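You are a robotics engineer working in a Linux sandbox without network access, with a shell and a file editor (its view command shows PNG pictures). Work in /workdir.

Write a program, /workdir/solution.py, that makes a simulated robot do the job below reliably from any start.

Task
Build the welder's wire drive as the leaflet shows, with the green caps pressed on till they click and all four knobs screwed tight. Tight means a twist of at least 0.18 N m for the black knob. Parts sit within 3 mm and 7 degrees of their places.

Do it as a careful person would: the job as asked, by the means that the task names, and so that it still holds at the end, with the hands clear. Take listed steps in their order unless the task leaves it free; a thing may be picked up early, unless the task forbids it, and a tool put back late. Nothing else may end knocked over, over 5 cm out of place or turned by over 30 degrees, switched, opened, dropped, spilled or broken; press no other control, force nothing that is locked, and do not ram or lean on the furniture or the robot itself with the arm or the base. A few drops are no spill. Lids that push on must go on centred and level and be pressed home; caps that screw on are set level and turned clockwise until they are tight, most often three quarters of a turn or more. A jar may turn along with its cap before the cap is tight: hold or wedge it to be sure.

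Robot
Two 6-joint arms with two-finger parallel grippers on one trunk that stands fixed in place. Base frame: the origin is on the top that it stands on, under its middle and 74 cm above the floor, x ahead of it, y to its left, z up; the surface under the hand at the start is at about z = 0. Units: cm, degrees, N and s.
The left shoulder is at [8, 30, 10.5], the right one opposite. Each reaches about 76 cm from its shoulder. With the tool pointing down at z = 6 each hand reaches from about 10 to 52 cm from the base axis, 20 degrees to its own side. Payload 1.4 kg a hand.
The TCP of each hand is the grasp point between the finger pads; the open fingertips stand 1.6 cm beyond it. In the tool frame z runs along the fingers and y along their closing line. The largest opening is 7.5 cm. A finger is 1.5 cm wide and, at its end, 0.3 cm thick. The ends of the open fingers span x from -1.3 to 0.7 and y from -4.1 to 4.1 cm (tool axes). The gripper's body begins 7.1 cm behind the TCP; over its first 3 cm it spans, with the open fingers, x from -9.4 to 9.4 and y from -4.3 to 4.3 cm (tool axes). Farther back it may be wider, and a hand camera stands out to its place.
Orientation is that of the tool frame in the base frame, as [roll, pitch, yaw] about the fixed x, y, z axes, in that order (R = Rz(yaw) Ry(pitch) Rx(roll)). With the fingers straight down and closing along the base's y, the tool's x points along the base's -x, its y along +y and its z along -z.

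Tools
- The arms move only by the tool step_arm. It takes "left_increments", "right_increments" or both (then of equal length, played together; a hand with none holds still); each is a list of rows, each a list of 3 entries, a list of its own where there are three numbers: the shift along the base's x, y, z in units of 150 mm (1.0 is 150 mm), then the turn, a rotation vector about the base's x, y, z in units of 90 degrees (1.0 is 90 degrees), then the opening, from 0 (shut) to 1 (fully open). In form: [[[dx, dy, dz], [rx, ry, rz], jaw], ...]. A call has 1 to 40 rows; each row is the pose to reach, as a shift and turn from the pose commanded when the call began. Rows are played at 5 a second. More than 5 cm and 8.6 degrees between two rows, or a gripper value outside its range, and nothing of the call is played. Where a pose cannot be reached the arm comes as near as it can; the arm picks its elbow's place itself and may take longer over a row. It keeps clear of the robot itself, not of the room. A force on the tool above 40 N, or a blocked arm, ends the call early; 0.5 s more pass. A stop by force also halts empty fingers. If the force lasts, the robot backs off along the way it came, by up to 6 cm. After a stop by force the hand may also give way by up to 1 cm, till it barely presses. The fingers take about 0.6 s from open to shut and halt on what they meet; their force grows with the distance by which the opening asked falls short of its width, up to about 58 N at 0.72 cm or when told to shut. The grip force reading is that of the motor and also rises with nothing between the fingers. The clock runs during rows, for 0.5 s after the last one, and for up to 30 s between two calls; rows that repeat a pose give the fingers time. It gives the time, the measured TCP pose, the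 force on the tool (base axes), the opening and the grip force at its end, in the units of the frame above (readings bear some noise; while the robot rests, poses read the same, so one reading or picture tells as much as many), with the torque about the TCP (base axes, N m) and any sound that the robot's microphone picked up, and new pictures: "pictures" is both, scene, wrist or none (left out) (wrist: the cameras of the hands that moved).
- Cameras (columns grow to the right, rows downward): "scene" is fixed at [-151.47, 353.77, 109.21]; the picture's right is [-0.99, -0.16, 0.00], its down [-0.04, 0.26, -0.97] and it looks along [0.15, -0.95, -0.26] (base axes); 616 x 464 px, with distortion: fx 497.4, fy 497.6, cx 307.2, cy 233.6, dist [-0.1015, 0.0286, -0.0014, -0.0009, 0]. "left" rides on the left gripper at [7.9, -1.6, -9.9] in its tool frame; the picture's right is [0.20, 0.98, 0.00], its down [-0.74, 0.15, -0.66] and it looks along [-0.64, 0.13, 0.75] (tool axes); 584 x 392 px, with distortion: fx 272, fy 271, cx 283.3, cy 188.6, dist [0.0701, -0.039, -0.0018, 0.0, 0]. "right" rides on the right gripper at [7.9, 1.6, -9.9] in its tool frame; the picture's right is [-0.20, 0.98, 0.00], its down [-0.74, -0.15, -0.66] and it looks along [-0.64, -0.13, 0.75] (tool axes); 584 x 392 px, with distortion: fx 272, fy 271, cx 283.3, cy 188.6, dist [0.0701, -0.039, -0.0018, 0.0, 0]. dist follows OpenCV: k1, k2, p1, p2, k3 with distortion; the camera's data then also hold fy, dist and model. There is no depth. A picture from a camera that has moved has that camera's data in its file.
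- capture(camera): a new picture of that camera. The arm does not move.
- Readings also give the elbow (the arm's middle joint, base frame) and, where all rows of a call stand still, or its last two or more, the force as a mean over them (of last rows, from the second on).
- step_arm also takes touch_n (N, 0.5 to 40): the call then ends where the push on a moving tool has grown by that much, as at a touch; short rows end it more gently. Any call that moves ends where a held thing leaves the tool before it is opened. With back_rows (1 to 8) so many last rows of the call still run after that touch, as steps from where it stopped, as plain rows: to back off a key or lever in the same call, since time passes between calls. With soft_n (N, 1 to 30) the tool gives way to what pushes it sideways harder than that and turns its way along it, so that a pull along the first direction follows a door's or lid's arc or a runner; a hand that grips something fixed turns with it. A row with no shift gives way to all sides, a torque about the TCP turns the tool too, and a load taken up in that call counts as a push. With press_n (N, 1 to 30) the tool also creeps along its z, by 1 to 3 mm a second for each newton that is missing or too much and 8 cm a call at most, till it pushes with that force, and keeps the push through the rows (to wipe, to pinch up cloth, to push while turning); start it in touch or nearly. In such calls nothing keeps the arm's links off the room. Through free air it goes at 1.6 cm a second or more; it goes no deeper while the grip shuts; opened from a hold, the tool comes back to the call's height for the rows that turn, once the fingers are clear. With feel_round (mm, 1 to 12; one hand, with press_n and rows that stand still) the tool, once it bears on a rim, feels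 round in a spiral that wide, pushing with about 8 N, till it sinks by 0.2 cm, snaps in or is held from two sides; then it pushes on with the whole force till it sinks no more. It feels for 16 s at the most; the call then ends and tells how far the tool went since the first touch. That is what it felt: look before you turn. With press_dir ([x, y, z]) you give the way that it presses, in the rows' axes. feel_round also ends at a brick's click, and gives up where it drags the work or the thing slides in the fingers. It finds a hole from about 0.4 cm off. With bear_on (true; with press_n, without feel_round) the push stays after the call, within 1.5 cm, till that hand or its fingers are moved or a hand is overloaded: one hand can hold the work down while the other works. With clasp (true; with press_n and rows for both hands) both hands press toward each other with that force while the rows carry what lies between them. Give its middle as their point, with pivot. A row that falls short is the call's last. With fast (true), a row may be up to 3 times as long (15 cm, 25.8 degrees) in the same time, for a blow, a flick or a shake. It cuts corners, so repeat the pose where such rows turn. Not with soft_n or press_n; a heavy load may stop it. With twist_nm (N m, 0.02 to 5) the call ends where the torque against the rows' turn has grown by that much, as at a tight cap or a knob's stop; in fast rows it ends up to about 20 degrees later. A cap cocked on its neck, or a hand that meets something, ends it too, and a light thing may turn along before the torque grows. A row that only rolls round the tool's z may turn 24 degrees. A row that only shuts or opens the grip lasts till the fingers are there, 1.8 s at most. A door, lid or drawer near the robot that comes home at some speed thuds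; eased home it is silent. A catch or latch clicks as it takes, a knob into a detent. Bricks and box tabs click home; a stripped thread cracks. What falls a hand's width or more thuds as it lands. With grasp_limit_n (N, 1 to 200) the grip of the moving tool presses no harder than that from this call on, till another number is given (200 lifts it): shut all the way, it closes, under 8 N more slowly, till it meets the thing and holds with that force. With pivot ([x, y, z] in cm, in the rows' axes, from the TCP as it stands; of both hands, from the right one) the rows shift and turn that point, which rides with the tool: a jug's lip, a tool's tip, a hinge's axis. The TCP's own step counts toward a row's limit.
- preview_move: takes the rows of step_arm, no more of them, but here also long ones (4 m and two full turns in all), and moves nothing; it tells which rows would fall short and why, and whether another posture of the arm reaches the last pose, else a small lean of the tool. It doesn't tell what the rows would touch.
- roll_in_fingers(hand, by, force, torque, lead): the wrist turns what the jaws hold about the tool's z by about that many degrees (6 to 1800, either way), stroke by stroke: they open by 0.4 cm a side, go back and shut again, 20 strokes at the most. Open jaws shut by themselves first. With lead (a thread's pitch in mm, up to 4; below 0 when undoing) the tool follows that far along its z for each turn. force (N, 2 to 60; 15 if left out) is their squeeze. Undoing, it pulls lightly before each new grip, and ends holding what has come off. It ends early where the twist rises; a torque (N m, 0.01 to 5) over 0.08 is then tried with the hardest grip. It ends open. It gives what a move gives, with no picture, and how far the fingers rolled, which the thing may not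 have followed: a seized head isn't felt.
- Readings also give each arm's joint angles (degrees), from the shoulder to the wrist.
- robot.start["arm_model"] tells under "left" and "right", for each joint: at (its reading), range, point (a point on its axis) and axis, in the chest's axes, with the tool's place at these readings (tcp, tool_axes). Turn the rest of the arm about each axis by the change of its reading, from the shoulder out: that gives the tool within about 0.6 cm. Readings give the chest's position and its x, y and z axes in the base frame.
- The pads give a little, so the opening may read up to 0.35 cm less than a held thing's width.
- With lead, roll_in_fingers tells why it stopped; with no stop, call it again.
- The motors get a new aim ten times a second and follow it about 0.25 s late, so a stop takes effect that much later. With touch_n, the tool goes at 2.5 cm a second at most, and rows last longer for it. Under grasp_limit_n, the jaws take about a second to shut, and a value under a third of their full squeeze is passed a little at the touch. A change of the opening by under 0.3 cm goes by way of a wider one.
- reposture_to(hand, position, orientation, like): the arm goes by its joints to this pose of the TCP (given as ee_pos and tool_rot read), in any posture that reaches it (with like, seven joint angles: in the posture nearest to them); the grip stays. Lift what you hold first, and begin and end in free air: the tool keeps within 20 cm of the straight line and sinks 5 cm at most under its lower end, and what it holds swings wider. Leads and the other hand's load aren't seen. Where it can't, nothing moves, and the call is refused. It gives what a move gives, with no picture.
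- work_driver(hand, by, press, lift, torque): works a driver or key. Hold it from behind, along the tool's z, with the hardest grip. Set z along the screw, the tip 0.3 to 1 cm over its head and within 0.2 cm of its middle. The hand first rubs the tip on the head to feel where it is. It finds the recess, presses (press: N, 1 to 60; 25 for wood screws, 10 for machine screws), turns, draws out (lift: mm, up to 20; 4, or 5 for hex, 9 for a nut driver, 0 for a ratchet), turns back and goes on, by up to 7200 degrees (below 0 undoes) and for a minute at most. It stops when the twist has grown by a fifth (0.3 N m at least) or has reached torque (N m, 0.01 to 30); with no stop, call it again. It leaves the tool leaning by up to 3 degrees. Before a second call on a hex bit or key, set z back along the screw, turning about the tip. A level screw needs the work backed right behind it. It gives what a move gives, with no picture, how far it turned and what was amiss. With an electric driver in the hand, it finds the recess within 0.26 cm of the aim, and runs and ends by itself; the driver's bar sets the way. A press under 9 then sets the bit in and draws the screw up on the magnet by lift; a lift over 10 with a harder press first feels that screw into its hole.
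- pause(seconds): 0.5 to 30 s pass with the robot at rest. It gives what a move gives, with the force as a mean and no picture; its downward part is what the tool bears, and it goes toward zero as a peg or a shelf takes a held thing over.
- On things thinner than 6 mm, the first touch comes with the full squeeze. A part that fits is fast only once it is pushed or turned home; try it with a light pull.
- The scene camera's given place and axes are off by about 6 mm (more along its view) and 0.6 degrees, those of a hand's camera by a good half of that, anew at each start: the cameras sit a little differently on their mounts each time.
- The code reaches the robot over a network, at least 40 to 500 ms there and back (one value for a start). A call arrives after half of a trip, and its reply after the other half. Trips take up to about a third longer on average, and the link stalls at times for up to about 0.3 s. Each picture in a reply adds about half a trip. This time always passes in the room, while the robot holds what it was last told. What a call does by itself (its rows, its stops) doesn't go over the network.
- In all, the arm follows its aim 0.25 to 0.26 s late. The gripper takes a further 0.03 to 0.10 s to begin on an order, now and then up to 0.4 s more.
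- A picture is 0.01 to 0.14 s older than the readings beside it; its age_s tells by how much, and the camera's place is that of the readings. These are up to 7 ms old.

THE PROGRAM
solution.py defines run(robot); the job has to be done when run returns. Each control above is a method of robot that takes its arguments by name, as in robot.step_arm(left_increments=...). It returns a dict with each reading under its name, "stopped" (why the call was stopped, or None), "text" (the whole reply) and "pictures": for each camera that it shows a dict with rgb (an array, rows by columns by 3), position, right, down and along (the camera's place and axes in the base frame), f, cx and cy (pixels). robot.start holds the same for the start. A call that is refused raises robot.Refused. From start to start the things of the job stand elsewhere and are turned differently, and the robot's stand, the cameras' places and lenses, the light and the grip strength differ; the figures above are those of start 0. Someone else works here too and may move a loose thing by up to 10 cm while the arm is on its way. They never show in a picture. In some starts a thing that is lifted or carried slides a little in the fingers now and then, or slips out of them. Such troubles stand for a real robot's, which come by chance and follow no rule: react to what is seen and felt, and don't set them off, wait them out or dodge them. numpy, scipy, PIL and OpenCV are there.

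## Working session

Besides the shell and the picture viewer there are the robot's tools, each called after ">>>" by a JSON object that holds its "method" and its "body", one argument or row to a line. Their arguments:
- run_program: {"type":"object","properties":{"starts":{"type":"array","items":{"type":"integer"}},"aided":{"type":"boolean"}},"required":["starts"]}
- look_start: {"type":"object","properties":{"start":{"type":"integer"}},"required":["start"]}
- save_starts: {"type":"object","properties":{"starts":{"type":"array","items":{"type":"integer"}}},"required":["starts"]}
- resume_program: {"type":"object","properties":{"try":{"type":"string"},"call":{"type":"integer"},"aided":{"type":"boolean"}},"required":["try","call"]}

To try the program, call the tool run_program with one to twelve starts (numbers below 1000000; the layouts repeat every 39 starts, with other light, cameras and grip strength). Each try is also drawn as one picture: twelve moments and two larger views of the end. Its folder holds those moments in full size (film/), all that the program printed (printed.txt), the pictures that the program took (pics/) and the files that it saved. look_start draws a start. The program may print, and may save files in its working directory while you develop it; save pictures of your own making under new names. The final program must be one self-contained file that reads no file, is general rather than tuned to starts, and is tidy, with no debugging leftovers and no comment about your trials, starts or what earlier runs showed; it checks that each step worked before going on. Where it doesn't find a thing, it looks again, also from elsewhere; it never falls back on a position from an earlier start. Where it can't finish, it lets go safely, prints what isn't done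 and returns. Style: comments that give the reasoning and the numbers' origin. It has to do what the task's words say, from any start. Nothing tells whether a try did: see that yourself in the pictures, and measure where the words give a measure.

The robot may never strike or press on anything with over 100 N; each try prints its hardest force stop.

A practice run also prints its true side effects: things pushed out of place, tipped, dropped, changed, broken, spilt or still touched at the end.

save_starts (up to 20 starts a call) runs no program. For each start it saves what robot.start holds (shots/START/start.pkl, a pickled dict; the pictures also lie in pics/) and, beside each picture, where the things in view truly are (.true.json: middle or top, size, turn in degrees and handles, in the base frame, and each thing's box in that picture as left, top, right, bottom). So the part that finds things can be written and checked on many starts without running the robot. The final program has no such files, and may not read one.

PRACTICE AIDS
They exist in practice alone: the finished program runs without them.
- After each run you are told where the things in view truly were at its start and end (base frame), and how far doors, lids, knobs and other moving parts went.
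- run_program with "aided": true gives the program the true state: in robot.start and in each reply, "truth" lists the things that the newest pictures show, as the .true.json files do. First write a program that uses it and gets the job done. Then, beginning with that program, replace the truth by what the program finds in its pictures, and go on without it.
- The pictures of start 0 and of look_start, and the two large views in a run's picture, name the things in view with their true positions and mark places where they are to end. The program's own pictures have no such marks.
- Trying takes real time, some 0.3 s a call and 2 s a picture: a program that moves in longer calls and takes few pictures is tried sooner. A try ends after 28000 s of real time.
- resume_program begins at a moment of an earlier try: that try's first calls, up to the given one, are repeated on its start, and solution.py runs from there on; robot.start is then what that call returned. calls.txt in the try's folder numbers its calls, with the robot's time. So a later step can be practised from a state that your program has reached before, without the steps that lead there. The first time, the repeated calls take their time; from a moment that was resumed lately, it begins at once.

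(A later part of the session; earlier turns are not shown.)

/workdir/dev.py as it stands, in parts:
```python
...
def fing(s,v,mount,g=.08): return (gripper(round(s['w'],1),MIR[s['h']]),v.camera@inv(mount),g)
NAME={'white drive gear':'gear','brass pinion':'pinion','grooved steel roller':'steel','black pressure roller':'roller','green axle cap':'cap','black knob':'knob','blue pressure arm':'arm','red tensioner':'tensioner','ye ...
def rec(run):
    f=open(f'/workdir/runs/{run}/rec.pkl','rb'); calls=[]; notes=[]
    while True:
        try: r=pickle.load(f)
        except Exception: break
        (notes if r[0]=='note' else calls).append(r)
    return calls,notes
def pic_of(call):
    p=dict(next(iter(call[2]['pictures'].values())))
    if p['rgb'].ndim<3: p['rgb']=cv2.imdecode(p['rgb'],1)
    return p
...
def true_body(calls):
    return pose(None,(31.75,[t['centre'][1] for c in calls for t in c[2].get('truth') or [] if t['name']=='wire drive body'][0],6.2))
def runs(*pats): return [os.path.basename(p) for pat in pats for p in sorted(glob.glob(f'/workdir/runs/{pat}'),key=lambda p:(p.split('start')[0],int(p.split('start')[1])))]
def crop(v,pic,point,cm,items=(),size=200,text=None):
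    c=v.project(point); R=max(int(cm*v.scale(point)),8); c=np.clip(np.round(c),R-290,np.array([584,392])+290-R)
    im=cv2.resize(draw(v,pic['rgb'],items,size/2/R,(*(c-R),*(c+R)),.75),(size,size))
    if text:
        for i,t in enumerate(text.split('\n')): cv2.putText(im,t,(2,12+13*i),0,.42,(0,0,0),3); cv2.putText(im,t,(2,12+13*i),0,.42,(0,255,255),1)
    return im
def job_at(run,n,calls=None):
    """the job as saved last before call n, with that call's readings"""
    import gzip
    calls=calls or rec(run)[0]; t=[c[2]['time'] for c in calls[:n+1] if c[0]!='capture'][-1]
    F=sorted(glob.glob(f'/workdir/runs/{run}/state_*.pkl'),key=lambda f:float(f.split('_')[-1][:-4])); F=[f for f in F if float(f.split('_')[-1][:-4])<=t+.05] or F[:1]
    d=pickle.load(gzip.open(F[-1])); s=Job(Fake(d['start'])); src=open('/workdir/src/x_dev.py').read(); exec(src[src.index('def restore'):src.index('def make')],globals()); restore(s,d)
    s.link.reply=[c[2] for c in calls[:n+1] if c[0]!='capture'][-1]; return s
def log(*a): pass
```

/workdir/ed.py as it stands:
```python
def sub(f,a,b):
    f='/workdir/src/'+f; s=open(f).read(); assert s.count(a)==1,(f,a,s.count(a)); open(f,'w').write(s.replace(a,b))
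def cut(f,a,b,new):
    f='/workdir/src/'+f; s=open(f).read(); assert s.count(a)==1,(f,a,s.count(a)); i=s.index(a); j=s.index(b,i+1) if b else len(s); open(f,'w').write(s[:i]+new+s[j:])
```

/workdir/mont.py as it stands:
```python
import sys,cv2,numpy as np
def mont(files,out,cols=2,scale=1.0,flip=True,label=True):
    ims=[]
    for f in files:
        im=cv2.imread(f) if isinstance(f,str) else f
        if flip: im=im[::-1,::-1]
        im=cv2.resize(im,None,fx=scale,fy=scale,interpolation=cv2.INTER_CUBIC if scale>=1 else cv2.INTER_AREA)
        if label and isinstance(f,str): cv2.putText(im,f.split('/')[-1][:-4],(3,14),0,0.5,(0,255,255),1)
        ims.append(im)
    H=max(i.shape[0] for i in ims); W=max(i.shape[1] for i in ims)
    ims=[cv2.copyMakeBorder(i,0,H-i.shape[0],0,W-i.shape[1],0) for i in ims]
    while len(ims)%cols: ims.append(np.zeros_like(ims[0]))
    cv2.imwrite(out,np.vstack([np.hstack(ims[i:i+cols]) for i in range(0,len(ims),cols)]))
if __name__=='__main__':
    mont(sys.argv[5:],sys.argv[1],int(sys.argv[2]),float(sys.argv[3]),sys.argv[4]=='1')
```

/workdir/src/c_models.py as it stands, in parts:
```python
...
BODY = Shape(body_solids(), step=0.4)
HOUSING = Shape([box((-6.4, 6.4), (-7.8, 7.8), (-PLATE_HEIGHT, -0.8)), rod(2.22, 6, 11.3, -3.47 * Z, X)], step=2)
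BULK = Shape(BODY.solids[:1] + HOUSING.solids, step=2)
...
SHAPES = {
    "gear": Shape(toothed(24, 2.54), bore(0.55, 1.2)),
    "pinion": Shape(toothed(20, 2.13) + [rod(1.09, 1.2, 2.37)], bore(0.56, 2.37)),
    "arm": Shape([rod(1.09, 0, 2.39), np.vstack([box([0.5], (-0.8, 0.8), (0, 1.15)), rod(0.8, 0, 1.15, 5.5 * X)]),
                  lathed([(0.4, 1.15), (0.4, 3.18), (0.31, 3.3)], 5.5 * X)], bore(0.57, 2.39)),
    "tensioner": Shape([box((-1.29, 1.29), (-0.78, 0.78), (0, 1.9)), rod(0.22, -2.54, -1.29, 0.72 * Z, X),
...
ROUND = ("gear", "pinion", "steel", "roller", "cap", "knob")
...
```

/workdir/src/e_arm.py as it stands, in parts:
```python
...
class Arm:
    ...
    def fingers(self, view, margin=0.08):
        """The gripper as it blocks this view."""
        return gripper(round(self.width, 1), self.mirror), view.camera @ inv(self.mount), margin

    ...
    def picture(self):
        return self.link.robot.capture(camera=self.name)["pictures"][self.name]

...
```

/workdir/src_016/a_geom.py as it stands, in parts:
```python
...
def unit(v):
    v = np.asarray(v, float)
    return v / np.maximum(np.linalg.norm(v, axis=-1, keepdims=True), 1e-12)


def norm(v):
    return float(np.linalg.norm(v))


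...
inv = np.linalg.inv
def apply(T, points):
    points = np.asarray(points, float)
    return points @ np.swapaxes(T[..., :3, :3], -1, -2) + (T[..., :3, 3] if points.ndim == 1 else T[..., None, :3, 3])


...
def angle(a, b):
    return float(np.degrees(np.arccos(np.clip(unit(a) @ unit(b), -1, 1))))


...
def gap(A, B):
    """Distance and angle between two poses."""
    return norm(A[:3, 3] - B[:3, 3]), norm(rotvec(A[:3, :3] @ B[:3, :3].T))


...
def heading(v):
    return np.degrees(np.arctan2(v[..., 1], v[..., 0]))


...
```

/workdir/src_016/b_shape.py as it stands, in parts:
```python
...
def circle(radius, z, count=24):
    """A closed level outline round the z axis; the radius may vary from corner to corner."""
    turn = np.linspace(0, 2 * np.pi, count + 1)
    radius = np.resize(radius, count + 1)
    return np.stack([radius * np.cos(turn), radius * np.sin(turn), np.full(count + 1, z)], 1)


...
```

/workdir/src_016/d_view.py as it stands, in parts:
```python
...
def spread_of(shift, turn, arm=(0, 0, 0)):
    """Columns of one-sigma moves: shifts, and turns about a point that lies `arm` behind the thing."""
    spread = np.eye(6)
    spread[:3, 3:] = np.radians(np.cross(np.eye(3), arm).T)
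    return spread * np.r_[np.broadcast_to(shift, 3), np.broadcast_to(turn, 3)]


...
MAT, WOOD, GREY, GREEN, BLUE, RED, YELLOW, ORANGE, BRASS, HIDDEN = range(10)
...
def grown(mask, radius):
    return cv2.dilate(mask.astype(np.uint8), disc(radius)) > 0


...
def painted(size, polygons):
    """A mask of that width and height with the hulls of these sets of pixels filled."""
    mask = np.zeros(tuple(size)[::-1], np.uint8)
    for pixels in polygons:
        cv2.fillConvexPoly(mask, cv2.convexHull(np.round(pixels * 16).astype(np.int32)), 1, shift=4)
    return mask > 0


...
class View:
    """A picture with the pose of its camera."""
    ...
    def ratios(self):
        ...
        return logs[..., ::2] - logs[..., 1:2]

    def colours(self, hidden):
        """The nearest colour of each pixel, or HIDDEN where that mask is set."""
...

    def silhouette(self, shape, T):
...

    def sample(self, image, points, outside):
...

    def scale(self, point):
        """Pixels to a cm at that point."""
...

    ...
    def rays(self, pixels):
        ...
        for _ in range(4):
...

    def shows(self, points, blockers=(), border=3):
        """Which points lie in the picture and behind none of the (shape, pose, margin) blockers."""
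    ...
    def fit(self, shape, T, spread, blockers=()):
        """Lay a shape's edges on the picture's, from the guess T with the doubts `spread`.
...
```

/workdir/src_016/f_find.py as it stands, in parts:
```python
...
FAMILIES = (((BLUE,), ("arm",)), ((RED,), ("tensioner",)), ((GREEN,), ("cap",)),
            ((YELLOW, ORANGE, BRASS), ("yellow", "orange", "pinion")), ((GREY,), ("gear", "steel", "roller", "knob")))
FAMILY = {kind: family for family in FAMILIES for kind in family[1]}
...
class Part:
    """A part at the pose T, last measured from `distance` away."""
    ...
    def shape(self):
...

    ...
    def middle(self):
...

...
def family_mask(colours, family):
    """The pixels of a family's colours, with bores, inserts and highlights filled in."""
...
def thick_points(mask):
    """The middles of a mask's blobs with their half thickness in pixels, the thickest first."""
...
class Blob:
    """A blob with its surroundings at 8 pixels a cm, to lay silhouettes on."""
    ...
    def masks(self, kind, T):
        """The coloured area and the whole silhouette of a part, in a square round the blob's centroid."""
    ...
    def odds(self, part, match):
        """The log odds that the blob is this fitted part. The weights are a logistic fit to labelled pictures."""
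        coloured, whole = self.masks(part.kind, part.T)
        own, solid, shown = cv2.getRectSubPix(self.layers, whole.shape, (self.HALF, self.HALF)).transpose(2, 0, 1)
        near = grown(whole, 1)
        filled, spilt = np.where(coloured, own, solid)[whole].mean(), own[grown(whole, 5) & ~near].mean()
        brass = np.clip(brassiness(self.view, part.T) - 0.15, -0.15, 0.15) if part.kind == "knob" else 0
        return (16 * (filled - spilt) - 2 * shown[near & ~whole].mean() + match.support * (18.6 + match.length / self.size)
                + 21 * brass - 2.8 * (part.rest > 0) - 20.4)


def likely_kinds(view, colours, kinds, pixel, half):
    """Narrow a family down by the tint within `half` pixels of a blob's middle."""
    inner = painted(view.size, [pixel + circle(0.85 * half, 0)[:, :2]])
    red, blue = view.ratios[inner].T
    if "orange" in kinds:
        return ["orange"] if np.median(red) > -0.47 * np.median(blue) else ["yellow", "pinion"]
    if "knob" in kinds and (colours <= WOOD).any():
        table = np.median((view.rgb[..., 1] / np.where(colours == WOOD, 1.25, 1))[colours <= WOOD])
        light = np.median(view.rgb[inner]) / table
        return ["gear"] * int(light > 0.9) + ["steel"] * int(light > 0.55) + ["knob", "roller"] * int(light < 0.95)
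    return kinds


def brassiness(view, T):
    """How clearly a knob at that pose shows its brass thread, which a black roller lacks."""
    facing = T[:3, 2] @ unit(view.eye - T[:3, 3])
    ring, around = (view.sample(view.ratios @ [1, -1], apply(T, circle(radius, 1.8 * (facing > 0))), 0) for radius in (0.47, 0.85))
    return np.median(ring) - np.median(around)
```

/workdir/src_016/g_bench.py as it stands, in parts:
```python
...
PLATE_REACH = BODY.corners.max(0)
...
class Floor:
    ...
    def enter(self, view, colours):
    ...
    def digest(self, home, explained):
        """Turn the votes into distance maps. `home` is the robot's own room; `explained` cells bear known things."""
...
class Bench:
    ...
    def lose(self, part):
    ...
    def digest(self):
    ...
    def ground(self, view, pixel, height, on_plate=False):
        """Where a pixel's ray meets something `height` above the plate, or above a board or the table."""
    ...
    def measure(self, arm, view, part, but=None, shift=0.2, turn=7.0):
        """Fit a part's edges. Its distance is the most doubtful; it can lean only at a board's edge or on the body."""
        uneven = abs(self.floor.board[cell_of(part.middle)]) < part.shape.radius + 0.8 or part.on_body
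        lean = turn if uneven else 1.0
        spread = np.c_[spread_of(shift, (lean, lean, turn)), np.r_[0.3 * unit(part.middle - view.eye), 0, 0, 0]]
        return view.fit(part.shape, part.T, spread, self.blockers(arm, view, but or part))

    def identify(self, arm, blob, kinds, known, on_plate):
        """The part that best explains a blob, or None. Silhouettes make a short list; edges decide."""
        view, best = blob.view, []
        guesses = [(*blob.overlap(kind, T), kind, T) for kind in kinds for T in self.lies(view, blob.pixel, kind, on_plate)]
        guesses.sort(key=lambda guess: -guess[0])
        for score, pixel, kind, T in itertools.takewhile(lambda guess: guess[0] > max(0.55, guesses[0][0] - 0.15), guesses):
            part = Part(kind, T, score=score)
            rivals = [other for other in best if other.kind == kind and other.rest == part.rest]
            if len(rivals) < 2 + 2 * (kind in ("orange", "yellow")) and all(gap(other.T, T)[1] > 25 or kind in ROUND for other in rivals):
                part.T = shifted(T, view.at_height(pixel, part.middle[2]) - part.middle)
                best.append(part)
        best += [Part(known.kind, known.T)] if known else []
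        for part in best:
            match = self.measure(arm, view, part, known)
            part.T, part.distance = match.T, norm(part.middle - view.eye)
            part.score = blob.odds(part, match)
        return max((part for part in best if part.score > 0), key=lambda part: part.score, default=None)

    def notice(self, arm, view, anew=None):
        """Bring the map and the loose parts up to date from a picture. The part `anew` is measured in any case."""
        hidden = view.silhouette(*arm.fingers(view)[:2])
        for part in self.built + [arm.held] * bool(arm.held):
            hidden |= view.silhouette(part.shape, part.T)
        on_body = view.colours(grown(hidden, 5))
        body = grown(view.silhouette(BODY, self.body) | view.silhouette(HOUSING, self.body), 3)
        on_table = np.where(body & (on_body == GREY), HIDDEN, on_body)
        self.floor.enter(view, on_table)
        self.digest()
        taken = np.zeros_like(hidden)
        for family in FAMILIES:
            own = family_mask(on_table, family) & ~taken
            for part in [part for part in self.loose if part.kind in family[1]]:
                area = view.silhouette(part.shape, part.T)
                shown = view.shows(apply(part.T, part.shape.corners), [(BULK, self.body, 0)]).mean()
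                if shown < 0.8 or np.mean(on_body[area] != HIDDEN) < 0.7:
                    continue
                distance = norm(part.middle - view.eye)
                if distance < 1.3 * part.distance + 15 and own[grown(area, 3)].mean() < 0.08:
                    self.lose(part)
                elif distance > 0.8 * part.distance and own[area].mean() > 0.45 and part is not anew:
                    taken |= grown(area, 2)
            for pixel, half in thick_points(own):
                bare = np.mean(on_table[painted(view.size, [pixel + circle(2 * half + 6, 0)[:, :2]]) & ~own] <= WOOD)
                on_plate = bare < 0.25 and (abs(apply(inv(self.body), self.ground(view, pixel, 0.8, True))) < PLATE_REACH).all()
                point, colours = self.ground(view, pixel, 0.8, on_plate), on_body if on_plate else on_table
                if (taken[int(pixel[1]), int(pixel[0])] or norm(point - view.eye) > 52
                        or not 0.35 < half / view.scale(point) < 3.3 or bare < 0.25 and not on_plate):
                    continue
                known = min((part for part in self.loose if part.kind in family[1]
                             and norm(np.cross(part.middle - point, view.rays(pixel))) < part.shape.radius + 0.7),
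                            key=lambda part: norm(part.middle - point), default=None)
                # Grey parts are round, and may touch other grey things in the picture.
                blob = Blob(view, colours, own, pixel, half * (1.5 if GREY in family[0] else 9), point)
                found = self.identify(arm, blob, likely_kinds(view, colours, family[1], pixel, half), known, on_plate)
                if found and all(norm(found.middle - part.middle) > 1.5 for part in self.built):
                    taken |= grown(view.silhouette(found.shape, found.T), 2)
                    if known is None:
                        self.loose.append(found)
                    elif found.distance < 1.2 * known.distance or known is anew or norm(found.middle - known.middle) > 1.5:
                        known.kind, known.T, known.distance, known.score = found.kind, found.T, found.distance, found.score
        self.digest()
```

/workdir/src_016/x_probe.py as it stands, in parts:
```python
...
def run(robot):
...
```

View /workdir/pics/m.png

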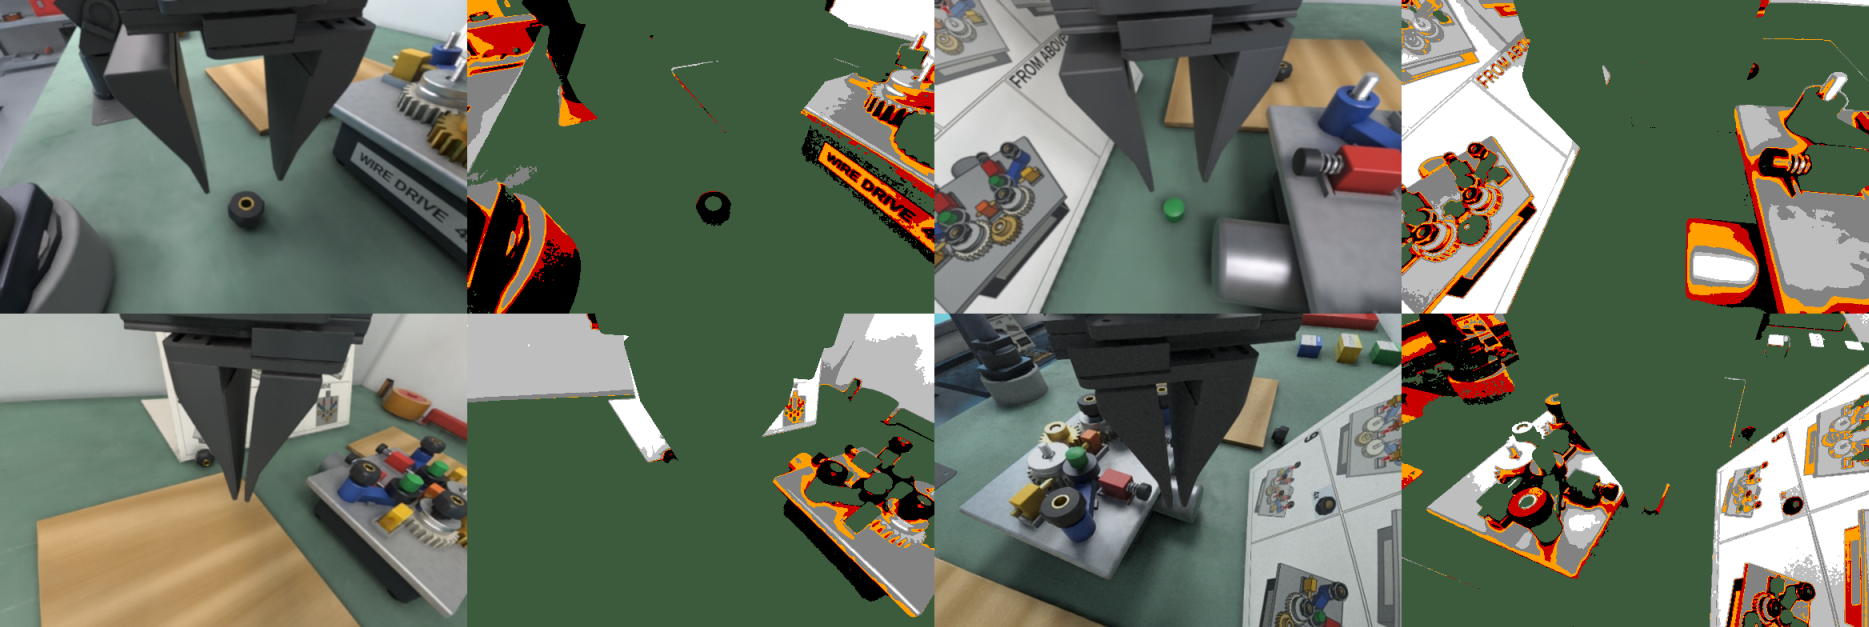

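```bash
cd /workdir && python - <<'E'
from ed import *
cut('f_find.py','def likely_kinds(','def brassiness(','''def lightness(view, colours):
    """The brightness of each pixel against that of the mat. Wood is a quarter brighter; black things stay under 0.8."""
    levels = (view.rgb[..., 1] / np.where(colours == WOOD, 1.25, 1))[colours <= WOOD]
    return view.rgb.mean(2) / np.median(levels if len(levels) else view.rgb)


def likely_kinds(view, light, kinds, pixel, half):
    """Narrow a family down by the tint within `half` pixels of a blob's middle."""
    inner = painted(view.size, [pixel + circle(0.85 * half, 0)[:, :2]])
    (red, blue), light = np.median(view.ratios[inner], 0), np.median(light[inner])
    if "orange" in kinds:
        return ["orange"] if red > -0.47 * blue else ["yellow", "pinion"]
    if "knob" in kinds:
        return ["gear"] * int(light > 0.9) + ["steel"] * int(light > 0.55) + ["knob", "roller"] * int(light < 0.95)
    return kinds


''')
cut('g_bench.py','    def notice(self',None,'''    def notice(self, arm, view, anew=None):
        """Bring the map and the loose parts up to date from a picture. The part `anew` is measured in any case."""
        hidden = view.silhouette(*arm.fingers(view)[:2])
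        for part in self.built + [arm.held] * bool(arm.held):
            hidden |= view.silhouette(part.shape, part.T)
        seen = view.colours(grown(hidden, 5))
        plate = view.silhouette(BODY, self.body)
        on_table = np.where(grown(plate | view.silhouette(HOUSING, self.body), 3) & (seen == GREY), HIDDEN, seen)
        on_body, light = np.where(grown(~plate, 3), on_table, seen), lightness(view, seen)
        self.floor.enter(view, on_table)
        self.digest()
        taken = np.zeros_like(hidden)

        def confirm(family, own):
            """Forget known parts whose place is bare, and pass over those that have been seen better before."""
            for part in [part for part in self.loose if part.kind in family[1] and not part.on_body]:
                area, distance = view.silhouette(part.shape, part.T), norm(part.middle - view.eye)
                shown = view.shows(apply(part.T, part.shape.corners), [(BULK, self.body, 0)]).mean()
                if shown < 0.8 or np.mean(seen[area] != HIDDEN) < 0.7:
                    continue
                if distance < 1.3 * part.distance + 15 and own[grown(area, 3)].mean() < 0.08:
                    self.lose(part)
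                elif distance > 0.8 * part.distance and own[area].mean() > 0.45 and part is not anew:
                    taken[grown(area, 2)] = True

        def discover(family, own, thinnest):
            """Find out what the blobs of this mask are."""
            for pixel, half in thick_points(own):
                bare = np.mean(on_table[painted(view.size, [pixel + circle(2 * half + 6, 0)[:, :2]]) & ~own] <= WOOD)
                on_plate = bare < 0.25 and (abs(apply(inv(self.body), self.ground(view, pixel, 0.8, True))) < PLATE_REACH).all()
                point = self.ground(view, pixel, 0.8, on_plate)
                if (taken[int(pixel[1]), int(pixel[0])] or norm(point - view.eye) > 52
                        or not thinnest < half / view.scale(point) < 3.3 or bare < 0.25 and not on_plate):
                    continue
                known = min((part for part in self.loose if part.kind in family[1]
                             and norm(np.cross(part.middle - point, view.rays(pixel))) < part.shape.radius + 0.7),
                            key=lambda part: norm(part.middle - point), default=None)
                # Grey parts are round, and may touch other grey things in the picture.
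                blob = Blob(view, on_body if on_plate else on_table, own, pixel, half * (1.5 if GREY in family[0] else 9), point)
                found = self.identify(arm, blob, likely_kinds(view, light, family[1], pixel, half), known, on_plate)
                if found and all(norm(found.middle - part.middle) > 1.5 for part in self.built):
                    taken[grown(view.silhouette(found.shape, found.T), 2)] = True
                    if known is None:
                        self.loose.append(found)
                    elif found.distance < 1.2 * known.distance or known is anew or norm(found.middle - known.middle) > 1.5:
                        known.kind, known.T, known.distance, known.score = found.kind, found.T, found.distance, found.score

        for family in FAMILIES:
            mask = family_mask(on_table, family) & ~taken
            confirm(family, mask)
            discover(family, mask, 0.35)
        # Black parts in front of the leaflet or on the plate stand out only by being darker.
        discover(FAMILY["knob"], family_mask(np.where(light < 0.8, on_body, MAT), FAMILY["knob"]) & ~taken, 0.65)
        self.digest()
''')
E
cat > t33.py <<'E'
"""replay all noticed pictures with an empty loose list; count true/false detections"""
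from dev import *
import collections,gzip
from multiprocessing import Pool
def one(run):
    calls,notes=rec(run); TB=true_body(calls); C=collections.Counter(); bad=[]; known={}; out=[]
    for _,tag,d in notes:
        if tag!='notice' or d['n']<30: continue
        s=job_at(run,d['n'],calls); b=s.bench; arm=[a for a in b.arms if a.name==d['h']][0]; p=pic_of(calls[d['n']]); v=View(p,d['camera']); b.loose=[]; b.built=[Part(k,T) for k,T in d['built']]
        b.notice(arm,v); W=TB@inv(d['body']); tr=calls[d['n']][2].get('truth') or []
        bd=[t for t in tr if t['name']=='wire drive body']
        if bd and abs(bd[0]['yaw']+90)>0.5: break
        for q in b.loose:
            m=apply(W,q.middle); c=[t for t in tr if NAME.get(t['name']) and norm(t['centre']-m)<2]
            ok=any(NAME[t['name']]==q.kind for t in c) or (not c and any(x[0]==q.kind and gap(x[1],q.T)[0]<2 for x in d['loose']) and len(tr)>=16)
            C[q.kind,ok]+=1
            if not ok: bad.append(crop(v,p,q.middle,4,[(q.shape,q.T,[],(255,0,255))],160,f"{run[9:]}:{d['n']} {q.kind}\n{q.score:.1f} d{q.distance:.0f} z{q.middle[2]:.0f}"))
            if q.rest and ok: out.append(f"{q.kind}{q.rest}@{m[0]:.0f},{m[1]:.0f}:{q.score:.0f}/d{q.distance:.0f}/h{heading(q.T[:3,2]):.0f}")
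    print(run,{k:(C[k,True],C[k,False]) for k in SHAPES},'\n  ',' '.join(sorted(out))); return bad
if __name__=='__main__':
    B=sum(Pool(2).map(one,runs(*sys.argv[1:])),[]); print(len(B))
    if B: mont(B[:40],'pics/m.png',10,1,False)
E
time python t33.py '016*'
```

```text
016_start0 {'gear': (6, 0), 'pinion': (4, 0), 'arm': (8, 1), 'tensioner': (11, 0), 'yellow': (14, 0), 'orange': (5, 0), 'steel': (11, 0), 'roller': (11, 0), 'cap': (13, 2), 'knob': (28, 0)} 
   
016_start4 {'gear': (6, 0), 'pinion': (4, 0), 'arm': (4, 0), 'tensioner': (6, 0), 'yellow': (6, 0), 'orange': (3, 0), 'steel': (8, 0), 'roller': (6, 0), 'cap': (9, 0), 'knob': (6, 0)} 
   
016_start3 {'gear': (7, 0), 'pinion': (3, 0), 'arm': (3, 2), 'tensioner': (8, 0), 'yellow': (18, 0), 'orange': (2, 0), 'steel': (9, 0), 'roller': (13, 1), 'cap': (9, 0), 'knob': (19, 0)} 
   knob1@50,3:2/d38/h-11 knob1@51,2:0/d26/h171 knob1@51,3:2/d40/h-12 knob1@52,2:2/d26/h-9 knob1@52,3:1/d22/h-15
016_start19 {'gear': (5, 0), 'pinion': (3, 0), 'arm': (7, 0), 'tensioner': (11, 0), 'yellow': (19, 0), 'orange': (7, 0), 'steel': (13, 0), 'roller': (7, 1), 'cap': (10, 0), 'knob': (18, 0)} 
   yellow1@10,-55:5/d18/h-1 yellow1@10,-55:6/d18/h-0 yellow1@10,-55:8/d18/h0 yellow1@19,-54:4/d19/h-173 yellow1@19,-54:6/d20/h-174 yellow1@20,-54:3/d19/h44 yellow1@20,-54:5/d30/h45 yellow1@20,-54:6/d18/h46 yellow1@26,-56:4/d21/h-173 yellow1@26,-56:6/d17/h-173 yellow1@28,-47:5/d18/h44 yellow1@28,-47:7/d18/h44 yellow2@19,-19:1/d46/h172 yellow2@19,-19:2/d18/h175 yellow2@19,-19:4/d19/h176
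7
real	1m34.688s
user	2m30.936s
sys	0m2.075s
```

View /workdir/pics/m.png

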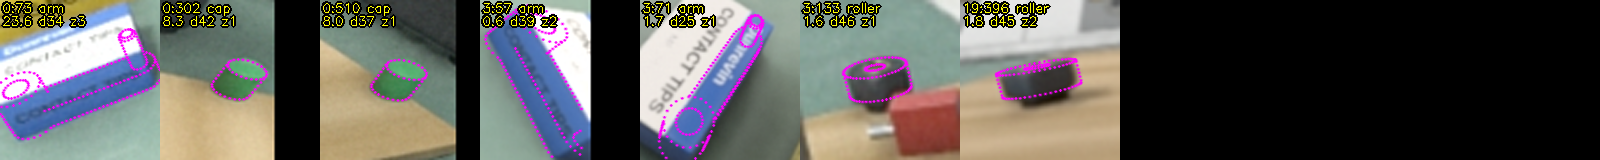

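```bash
cd /workdir && cat > t34.py <<'E'
"""t34.py run x y z : score terms of all hypotheses near a true place"""
from dev import *
run=sys.argv[1]; P=np.array(sys.argv[2:5],float); calls,notes=rec(run); TB=true_body(calls); old=Blob.odds; ims=[]
def odds(self,part,match):
    r=old(self,part,match)
    if norm(part.middle-pt)<4:
        coloured, whole = self.masks(part.kind, part.T)
        own, solid, shown = cv2.getRectSubPix(self.layers, whole.shape, (self.HALF, self.HALF)).transpose(2, 0, 1); near = grown(whole, 1)
        H.append((r,part.kind,part.T,f"{part.kind}{part.rest} {r:.1f} fill {np.where(coloured, own, solid)[whole].mean():.2f} spill {own[grown(whole, 5) & ~near].mean():.2f} sup {match.support:.2f} len {match.length/self.size:.1f} brass {brassiness(self.view,part.T):.2f}"))
    return r
Blob.odds=odds
for _,tag,d in notes:
    if tag!='notice' or d['n']<30: continue
    pt=apply(d['body']@inv(TB),P); p=pic_of(calls[d['n']]); v=View(p,d['camera'])
    if norm(pt-v.eye)>float((sys.argv[5:]or[34])[0]) or not v.shows(pt[None],[fing(d,v,d['mount'])])[0]: continue
    s=job_at(run,d['n'],calls); b=s.bench; arm=[a for a in b.arms if a.name==d['h']][0]; b.loose=[]; b.built=[Part(k,T) for k,T in d['built']]; H=[]
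    b.notice(arm,v); H.sort(key=lambda h:-h[0]); print(d['n'],f"d{norm(pt-v.eye):.0f}",H[0][3] if H else None,'|',[h[3].split(' fill')[0] for h in H[1:3]])
    ims.append(crop(v,p,pt,4,[(SHAPES[h[1]],h[2],[],(255,0,255)) for h in H[:1]],200,f"{d['n']}"))
mont(ims[:16],'pics/m.png',8,1,False)
E
python t34.py 016_start3 50.3 2.1 1.4
```

```text
41 d31 roller0 -3.5 fill 0.71 spill 0.01 sup 0.30 len 7.2 brass -0.02 | ['knob0 -4.2', 'knob1 -4.6']
63 d22 knob1 0.8 fill 0.81 spill 0.07 sup 0.41 len 8.6 brass 0.29 | ['knob0 -7.1', 'knob2 -8.2']
186 d23 knob1 -1.6 fill 0.66 spill 0.08 sup 0.60 len 9.7 brass 0.01 | ['roller0 -6.4', 'knob1 -7.5']
235 d26 knob1 1.9 fill 0.75 spill 0.00 sup 0.43 len 9.4 brass 0.51 | ['roller0 -5.0', 'knob1 -6.2']
303 d31 None | []
358 d25 roller0 -3.2 fill 0.64 spill 0.00 sup 0.34 len 7.3 brass -0.02 | ['knob0 -4.6', 'knob1 -6.1']
880 d23 None | []
978 d31 None | []
1008 d32 None | []
1065 d25 knob1 0.4 fill 0.67 spill 0.00 sup 0.40 len 10.4 brass 0.50 | ['roller0 -2.0', 'knob0 -2.9']
1081 d30 None | []
```

View /workdir/pics/m.png

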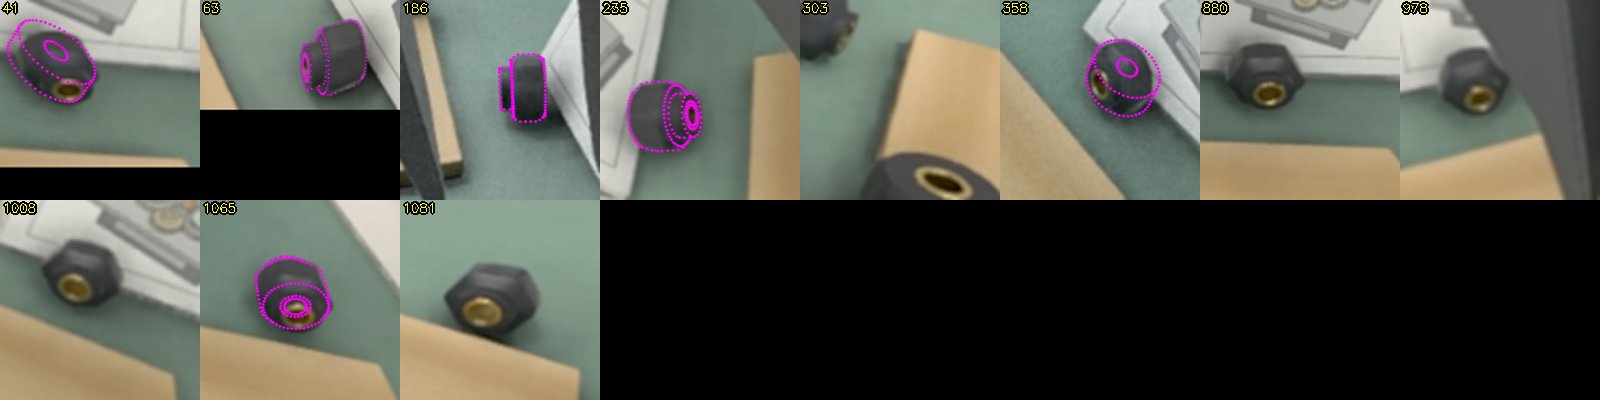

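```bash
cd /workdir && python - <<'E'
from dev import *
run='016_start3'; calls,notes=rec(run); TB=true_body(calls); A=[];B=[];C=[]
pal=np.array([(60,120,60),(80,140,190),(128,128,128),(0,255,0),(255,0,0),(0,0,255),(0,255,255),(0,128,255),(0,170,200),(0,0,0)],'uint8')[:,::-1]
for _,tag,d in notes:
    if tag!='notice' or d['n'] not in (63,186,235,358,880,1008,1065,1081): continue
    pt=apply(d['body']@inv(TB),np.array([50.3,2.1,1.4])); p=pic_of(calls[d['n']]); v=View(p,d['camera'])
    c=v.colours(grown(v.silhouette(*fing(d,v,d['mount'])[:2]),5)); L=lightness(v,c)
    A.append(crop(v,p,pt,3)); B.append(crop(v,dict(rgb=pal[c]),pt,3)); C.append(crop(v,dict(rgb=np.array([(0,0,0),(0,0,200),(200,0,0),(255,160,0),(130,130,130),(255,255,255)],'uint8')[np.digitize(L,[.35,.5,.65,.8,1.0])]),pt,3))
mont(A+B+C,'pics/m.png',8,1,False)
E
```

```text
(no output)
```

View /workdir/pics/m.png

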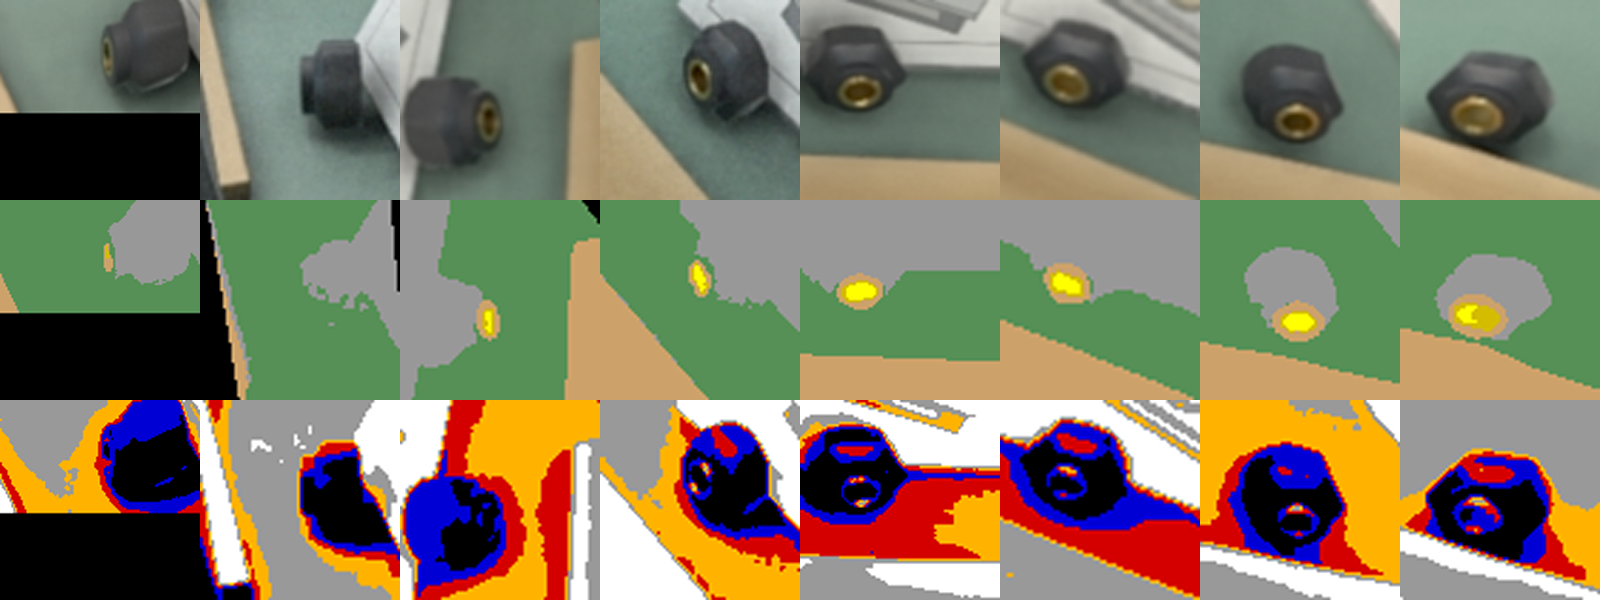

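```bash
cd /workdir && python - <<'E'
from ed import *
sub('g_bench.py','''        # Black parts in front of the leaflet or on the plate stand out only by being darker.
        discover(FAMILY["knob"], family_mask(np.where(light < 0.8, on_body, MAT), FAMILY["knob"]) & ~taken, 0.65)
''','''        # Black parts stand out from the leaflet and the plate only by being darker, and their undersides mirror the mat.
        black = np.isin(on_body, (GREY, YELLOW, BRASS)) & (light < 0.8) | (on_body <= WOOD) & (light < 0.36)
        discover(FAMILY["knob"], family_mask(np.where(black, GREY, MAT), FAMILY["knob"]) & ~taken, 0.65)
''')
sub('g_bench.py','''            if len(rivals) < 2 + 2 * (kind in ("orange", "yellow")) and all(gap(other.T, T)[1] > 25 or kind in ROUND for other in rivals):
''','''            apart = 0 if kind in ROUND and abs(T[2, 2]) > 0.8 else 25
            if len(rivals) < 2 + 2 * (kind in ("orange", "yellow", "knob")) and all(gap(other.T, T)[1] > apart for other in rivals):
''')
sub('g_bench.py','''        spread = np.c_[spread_of(shift, (lean, lean, turn)), np.r_[0.3 * unit(part.middle - view.eye), 0, 0, 0]]
''','''        spin = 10 * part.T[:3, 2] * (part.kind == "knob")
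        spread = np.c_[spread_of(shift, (lean, lean, turn)), np.r_[0.3 * unit(part.middle - view.eye), 0, 0, 0], np.r_[0, 0, 0, spin]]
''')
sub('f_find.py',"match.support * (18.6 + match.length / self.size)","match.support * (18.6 + min(match.length / self.size, 14))")
E
python t34.py 016_start3 50.3 2.1 1.4; cp pics/m.png pics/m1.png; grep -E "approach yellow|TROUBLE|search" runs/016_start19/log.txt | cut -c1-190 | uniq -f3 | head -30; python - <<'E'
from dev import *
calls,_=rec('016_start19')
print({tuple(t['centre'])+(t['tilt'],) for c in calls[:400] for t in c[2].get('truth') or [] if t['name']=='black knob'})
E
```

```text
41 d31 knob1 1.5 fill 0.98 spill 0.10 sup 0.43 len 7.5 brass 0.21 | ['roller0 0.5', 'knob0 -1.4']
63 d22 knob1 -1.7 fill 0.92 spill 0.28 sup 0.41 len 7.4 brass 0.27 | ['roller0 -3.3', 'knob0 -9.0']
186 d23 roller0 -6.4 fill 0.82 spill 0.19 sup 0.24 len 6.4 brass 0.02 | ['knob1 -9.4', 'knob1 -9.5']
235 d26 knob1 6.0 fill 0.96 spill 0.01 sup 0.47 len 8.7 brass 0.51 | ['roller0 -2.5', 'knob0 -3.3']
303 d31 None | []
358 d25 roller0 -1.5 fill 0.89 spill 0.12 sup 0.35 len 5.8 brass -0.02 | ['knob1 -2.8', 'knob0 -3.4']
880 d23 knob1 1.5 fill 0.99 spill 0.24 sup 0.45 len 7.1 brass 0.68 | ['knob1 0.5', 'roller0 -0.7']
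978 d31 None | []
1008 d32 knob1 7.3 fill 0.99 spill 0.09 sup 0.51 len 10.5 brass 0.63 | ['knob1 6.4', 'knob1 4.8']
1065 d25 knob1 5.7 fill 0.66 spill 0.00 sup 0.54 len 13.2 brass 0.63 | ['knob1 1.3', 'roller0 -2.1']
1081 d30 knob0 -2.0 fill 0.94 spill 0.10 sup 0.38 len 7.7 brass 0.00 | ['knob1 -3.5', 'knob1 -3.7']
210 441s c34 TROUBLE the fingers missed the arm
279 548s c39 TROUBLE the tensioner does not sit right
373 706s c47 approach yellow [ 19.3  -17.23   0.67] 2 right cost 4.0 lean 91 score 2.9 [ 2.37 90.7 ] False TRUE [-0.02 -0.13 -0.07] tilt 90 yaw 89.0
375 716s c48 approach yellow [ 19.51 -17.32   0.58] 2 right cost 14.6 lean 38 score 1.7 [0.26 0.78] True TRUE [-0.24 -0.04  0.02] tilt 90 yaw 89.0
394 748s c49 approach yellow [ 17.03 -52.36   0.97] 1 right cost 3.9 lean 90 score 4.9 [ 3.8  96.89] False TRUE [ 0.02  0.28 -0.37] tilt 90 yaw -80.0
396 754s c50 approach yellow [ 16.79 -52.32   1.14] 1 right cost 14.4 lean 38 score 4.5 [0.3  0.93] True TRUE [ 0.26  0.25 -0.54] tilt 90 yaw -80.0
399 758s c50 TROUBLE the fingers missed the yellow
402 768s c51 approach yellow [46.65 11.23  2.49] 0 left cost 5.9 lean 9 score 7.9 [0.28 1.1 ] True TRUE [-0.03  0.14 -0.19] tilt 0 yaw 116.0
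421 803s c54 approach yellow [11.99  6.12  1.26] 0 right cost 3.3 lean 1 score 5.1 [0.26 3.33] False TRUE [ 0.05 -0.27  0.14] tilt 0 yaw 95.0
441 834s c55 TROUBLE the yellow is not where it was
443 843s c56 approach yellow [ 23.62 -54.91   1.17] 1 right cost 17.0 lean 14 score 4.4 [0.25 1.53] True TRUE [ 0.08  0.11 -0.57] tilt 90 yaw -79.0
462 874s c57 approach yellow [ 26.15 -45.87   1.05] 1 right cost 12.8 lean 39 score 6.0 [0.35 3.05] True TRUE [ 0.03  0.03 -0.45] tilt 90 yaw 138.0
466 880s c57 TROUBLE the fingers missed the yellow
468 887s c58 approach yellow [ 26.19 -45.9    1.03] 1 right cost 17.4 lean 13 score 4.7 [0.05 0.27] True TRUE [-0.01  0.06 -0.43] tilt 90 yaw 138.0
487 917s c59 approach yellow [  7.99 -52.11   1.11] 1 right cost 10.9 lean 47 score 6.6 [ 0.25 10.11] True TRUE [ 0.15  0.1  -0.51] tilt 90 yaw 94.0
489 920s c60 approach yellow [  8.   -52.13   0.99] 1 right cost 13.1 lean 41 score 5.5 [0.15 2.06] True TRUE [ 0.15  0.12 -0.39] tilt 90 yaw 94.0
493 926s c60 TROUBLE the fingers missed the yellow
495 930s c61 approach yellow [  7.96 -52.1    1.12] 1 right cost 17.9 lean 8 score 4.3 [0.22 4.67] True TRUE [ 0.18  0.09 -0.52] tilt 90 yaw 94.0
513 954s c62 approach yellow [ 17.94 -52.11   0.99] 1 right cost 13.0 lean 41 score 5.0 [0.09 2.15] True TRUE [ 0.03  0.18 -0.39] tilt 90 yaw 139.0
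521 964s c62 TROUBLE the fingers missed the yellow
521 964s c62 search yellow
525 976s c64 approach yellow [ 18.   -52.08   1.09] 1 right cost 14.2 lean 38 score 3.3 [0.59 1.61] True TRUE [-0.03  0.13 -0.49] tilt 90 yaw 139.0
545 1005s c65 approach yellow [ 25.84 -46.23   1.57] 0 right cost 4.2 lean 9 score 8.4 [0.62 6.98] False TRUE [ 0.01  0.21 -0.17] tilt 0 yaw 94.0
820 1484s c81 TROUBLE the knob does not go in
    if s.last['time']-s.r.start['time']>LIMIT or open('log.txt').read().count('TROUBLE')>TROUBLES: raise RuntimeError('dev limit')
{(32.7, 22.7, 1.8, 0), (48.6, -44.6, 0.9, 0), (35.3, -28.5, 1.8, 0), (30.9, 6.4, 1.3, 90)}
```

```bash
cd /workdir && cat > t35.py <<'E'
"""replay hover measurements: height and tilt errors"""
from dev import *
import collections,re
from multiprocessing import Pool
def one(run):
    calls,notes=rec(run); TB=true_body(calls); out=[]; N={int(l.split()[0]):l.split()[4] for l in open(f'runs/{run}/log.txt') if ' approach ' in l}; prev=[]
    for _,tag,d in notes:
        if tag!='notice': continue
        if d['n'] in N:
            s=job_at(run,d['n'],calls); b=s.bench; arm=[a for a in b.arms if a.name==d['h']][0]; v=View(pic_of(calls[d['n']]),d['camera']); tip=apply(d['camera']@inv(d['mount']),5.5*Z)
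            b.loose=[Part(*x) for x in d['loose']]; q=min(b.loose,key=lambda q:norm(q.middle-tip)); b.loose.remove(q); b.notice(arm,v); q=min(b.loose,key=lambda q:norm(q.middle-tip),default=q)
            m=apply(TB@inv(d['body']),q.middle); c=[t for t in calls[d['n']][2].get('truth') or [] if NAME.get(t['name'])==N[d['n']] and norm(t['centre']-m)<2]
            if not c or q.kind!=N[d['n']] or norm(q.middle-tip)>6: print('miss',run,d['n'],N[d['n']],q.kind,round(norm(q.middle-tip),1),len(c)); continue
            out.append((q.kind+'*'*(q.rest>0),m[2]-c[0]['centre'][2],abs(angle(q.T[:3,2],Z)-c[0]['tilt']),q.score))
    return out
if __name__=='__main__':
    O=sum(Pool(2).map(one,runs(*sys.argv[1:])),[])
    for k in sorted({o[0] for o in O}): v=np.array([o[1:] for o in O if o[0]==k]); print(f'{k:10s} n{len(v):2d} dz {v[:,0].mean():.2f} sd {v[:,0].std():.2f} range',np.array([v[:,0].min(),v[:,0].max()]),'tilt',v[:,1].mean().round(1),v[:,1].max().round(1),'score',np.sort(v[:,2])[:3].round(1))
E
python t35.py '016*' '015*'; python t34.py 016_start19 30.9 6.4 1.3 50
```

```text
miss 016_start3 880 knob knob 0.1 0
miss 016_start19 102 pinion cap 7.7 0
miss 016_start19 212 arm roller 15.7 0
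miss 016_start19 230 arm tensioner 42.9 0
miss 016_start19 975 knob knob 0.3 0
arm        n 9 dz 0.01 sd 0.13 range [-0.17  0.25] tilt 0.9 2.0 score [8.4 8.5 9.4]
cap        n 9 dz -0.06 sd 0.05 range [-0.12  0.07] tilt 0.5 1.9 score [5.9 6.1 7. ]
gear       n10 dz 0.05 sd 0.11 range [-0.11  0.22] tilt 0.4 0.9 score [12.9 13.1 13.4]
knob       n20 dz 0.05 sd 0.11 range [-0.17  0.28] tilt 0.5 1.0 score [ 9.6  9.9 10. ]
orange     n 5 dz -0.12 sd 0.10 range [-0.22  0.06] tilt 1.0 1.8 score [4.9 7.6 8.1]
pinion     n 6 dz 0.03 sd 0.11 range [-0.17  0.15] tilt 0.3 0.7 score [ 8.3 10.2 10.3]
roller     n11 dz -0.06 sd 0.15 range [-0.4  0.2] tilt 1.0 2.0 score [6.5 6.6 6.7]
steel      n11 dz -0.19 sd 0.23 range [-0.46  0.18] tilt 1.0 2.2 score [7.2 7.3 7.6]
tensioner  n13 dz 0.04 sd 0.14 range [-0.16  0.28] tilt 0.8 1.5 score [6.1 6.4 6.9]
yellow     n15 dz -0.06 sd 0.15 range [-0.4   0.21] tilt 0.8 2.3 score [5.5 7.3 7.5]
yellow*    n12 dz 0.35 sd 0.16 range [-0.01  0.57] tilt 1.4 2.0 score [1.7 3.1 3.5]
31 d33 None | []
258 d42 None | []
336 d29 None | []
375 d37 None | []
421 d29 None | []
567 d47 None | []
603 d20 knob1 -2.7 fill 0.88 spill 0.01 sup 0.39 len 8.1 brass 0.05 | ['roller0 -3.6', 'knob0 -6.8']
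728 d24 None | []
775 d46 None | []
975 d29 None | []
```

View /workdir/pics/m.png

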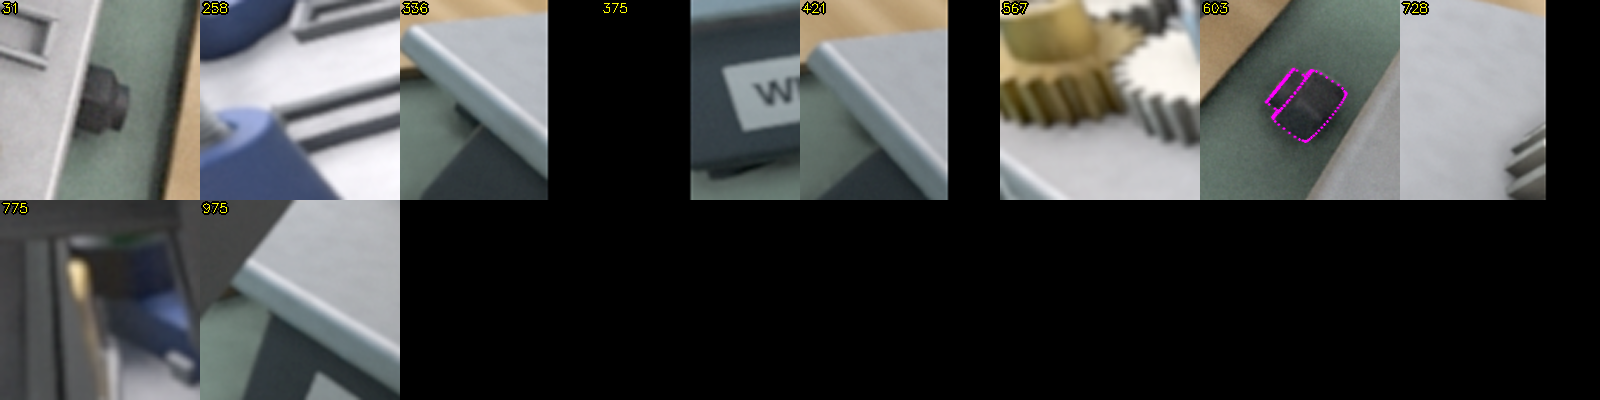

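```bash
cd /workdir && python - <<'E'
from ed import *
sub('f_find.py','''        brass = np.clip(brassiness(self.view, part.T) - 0.15, -0.15, 0.15) if part.kind == "knob" else 0
''','''        brass = brassiness(self.view, part.T) if part.kind == "knob" else 0
''')
sub('f_find.py',"+ 21 * brass - 2.8 * (part.rest > 0) - 20.4)","+ 3.1 * brass - 2 * (part.rest > 0) - 20.4)")
cut('f_find.py','def brassiness(',None,'''def brassiness(view, T):
    """From 1 if a knob at that pose shows its brass thread, which a black roller lacks, to -1 if it should but does not."""
    facing = T[:3, 2] @ unit(view.eye - T[:3, 3])
    ring, around = (view.sample(view.ratios @ [1, -1], apply(T, circle(radius, 1.8 * (facing > 0))), 0) for radius in (0.47, 0.85))
    return np.clip((np.median(ring) - np.median(around)) / 0.15 - 1, -min(4 * facing ** 2, 1), 1)
''')
E
python - <<'E'
from dev import *
run='016_start19'; calls,notes=rec(run); TB=true_body(calls); A=[];B=[]
for _,tag,d in notes:
    if tag!='notice' or d['n'] not in (375,394,443,462,487,402): continue
    p=pic_of(calls[d['n']]); v=View(p,d['camera']); tip=apply(d['camera']@inv(d['mount']),5.5*Z)
    q=min([Part(*x) for x in d['loose'] if x[0]=='yellow'],key=lambda q:norm(q.middle-tip))
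    q.T=v.fit(q.shape,q.T,spread_of(.3,3),[fing(d,v,d['mount'])]).T
    A.append(crop(v,p,q.middle,3,size=270)); B.append(crop(v,p,q.middle,3,[(q.shape,q.T,[],(255,0,255))],270))
    print([t for t in calls[d['n']][2]['truth'] if 'yellow' in t['name']][0], q.middle)
mont(A+B,'pics/m.png',6,1,False)
E
```

```text
{'name': 'yellow wire guide', 'centre': [19.1, -19.2, 0.6], 'size': [4.0, 1.2, 2.7], 'yaw': 89.0, 'tilt': 90, 'foot_top_z': [0.0, 1.2]} [ 19.53 -17.37   0.55]
{'name': 'yellow wire guide', 'centre': [19.1, -54.0, 0.6], 'size': [4.0, 1.2, 2.7], 'yaw': -80.0, 'tilt': 90, 'foot_top_z': [0.0, 1.2]} [ 17.02 -52.3    1.  ]
{'name': 'yellow wire guide', 'centre': [44.6, 11.2, 2.3], 'size': [4.0, 1.2, 2.7], 'yaw': 116.0, 'tilt': 0, 'foot_top_z': [0.9, 3.6]} [46.71 11.11  2.41]
{'name': 'yellow wire guide', 'centre': [31.2, -12.6, 7.6], 'size': [4.0, 1.2, 2.7], 'yaw': 89.0, 'tilt': 0, 'foot_top_z': [6.2, 8.9]} [ 23.58 -54.87   1.22]
{'name': 'yellow wire guide', 'centre': [31.2, -12.6, 7.6], 'size': [4.0, 1.2, 2.7], 'yaw': 89.0, 'tilt': 0, 'foot_top_z': [6.2, 8.9]} [ 26.21 -45.88   1.23]
{'name': 'yellow wire guide', 'centre': [31.2, -12.6, 7.6], 'size': [4.0, 1.2, 2.7], 'yaw': 89.0, 'tilt': 0, 'foot_top_z': [6.2, 8.9]} [  8.04 -52.15   1.31]
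```

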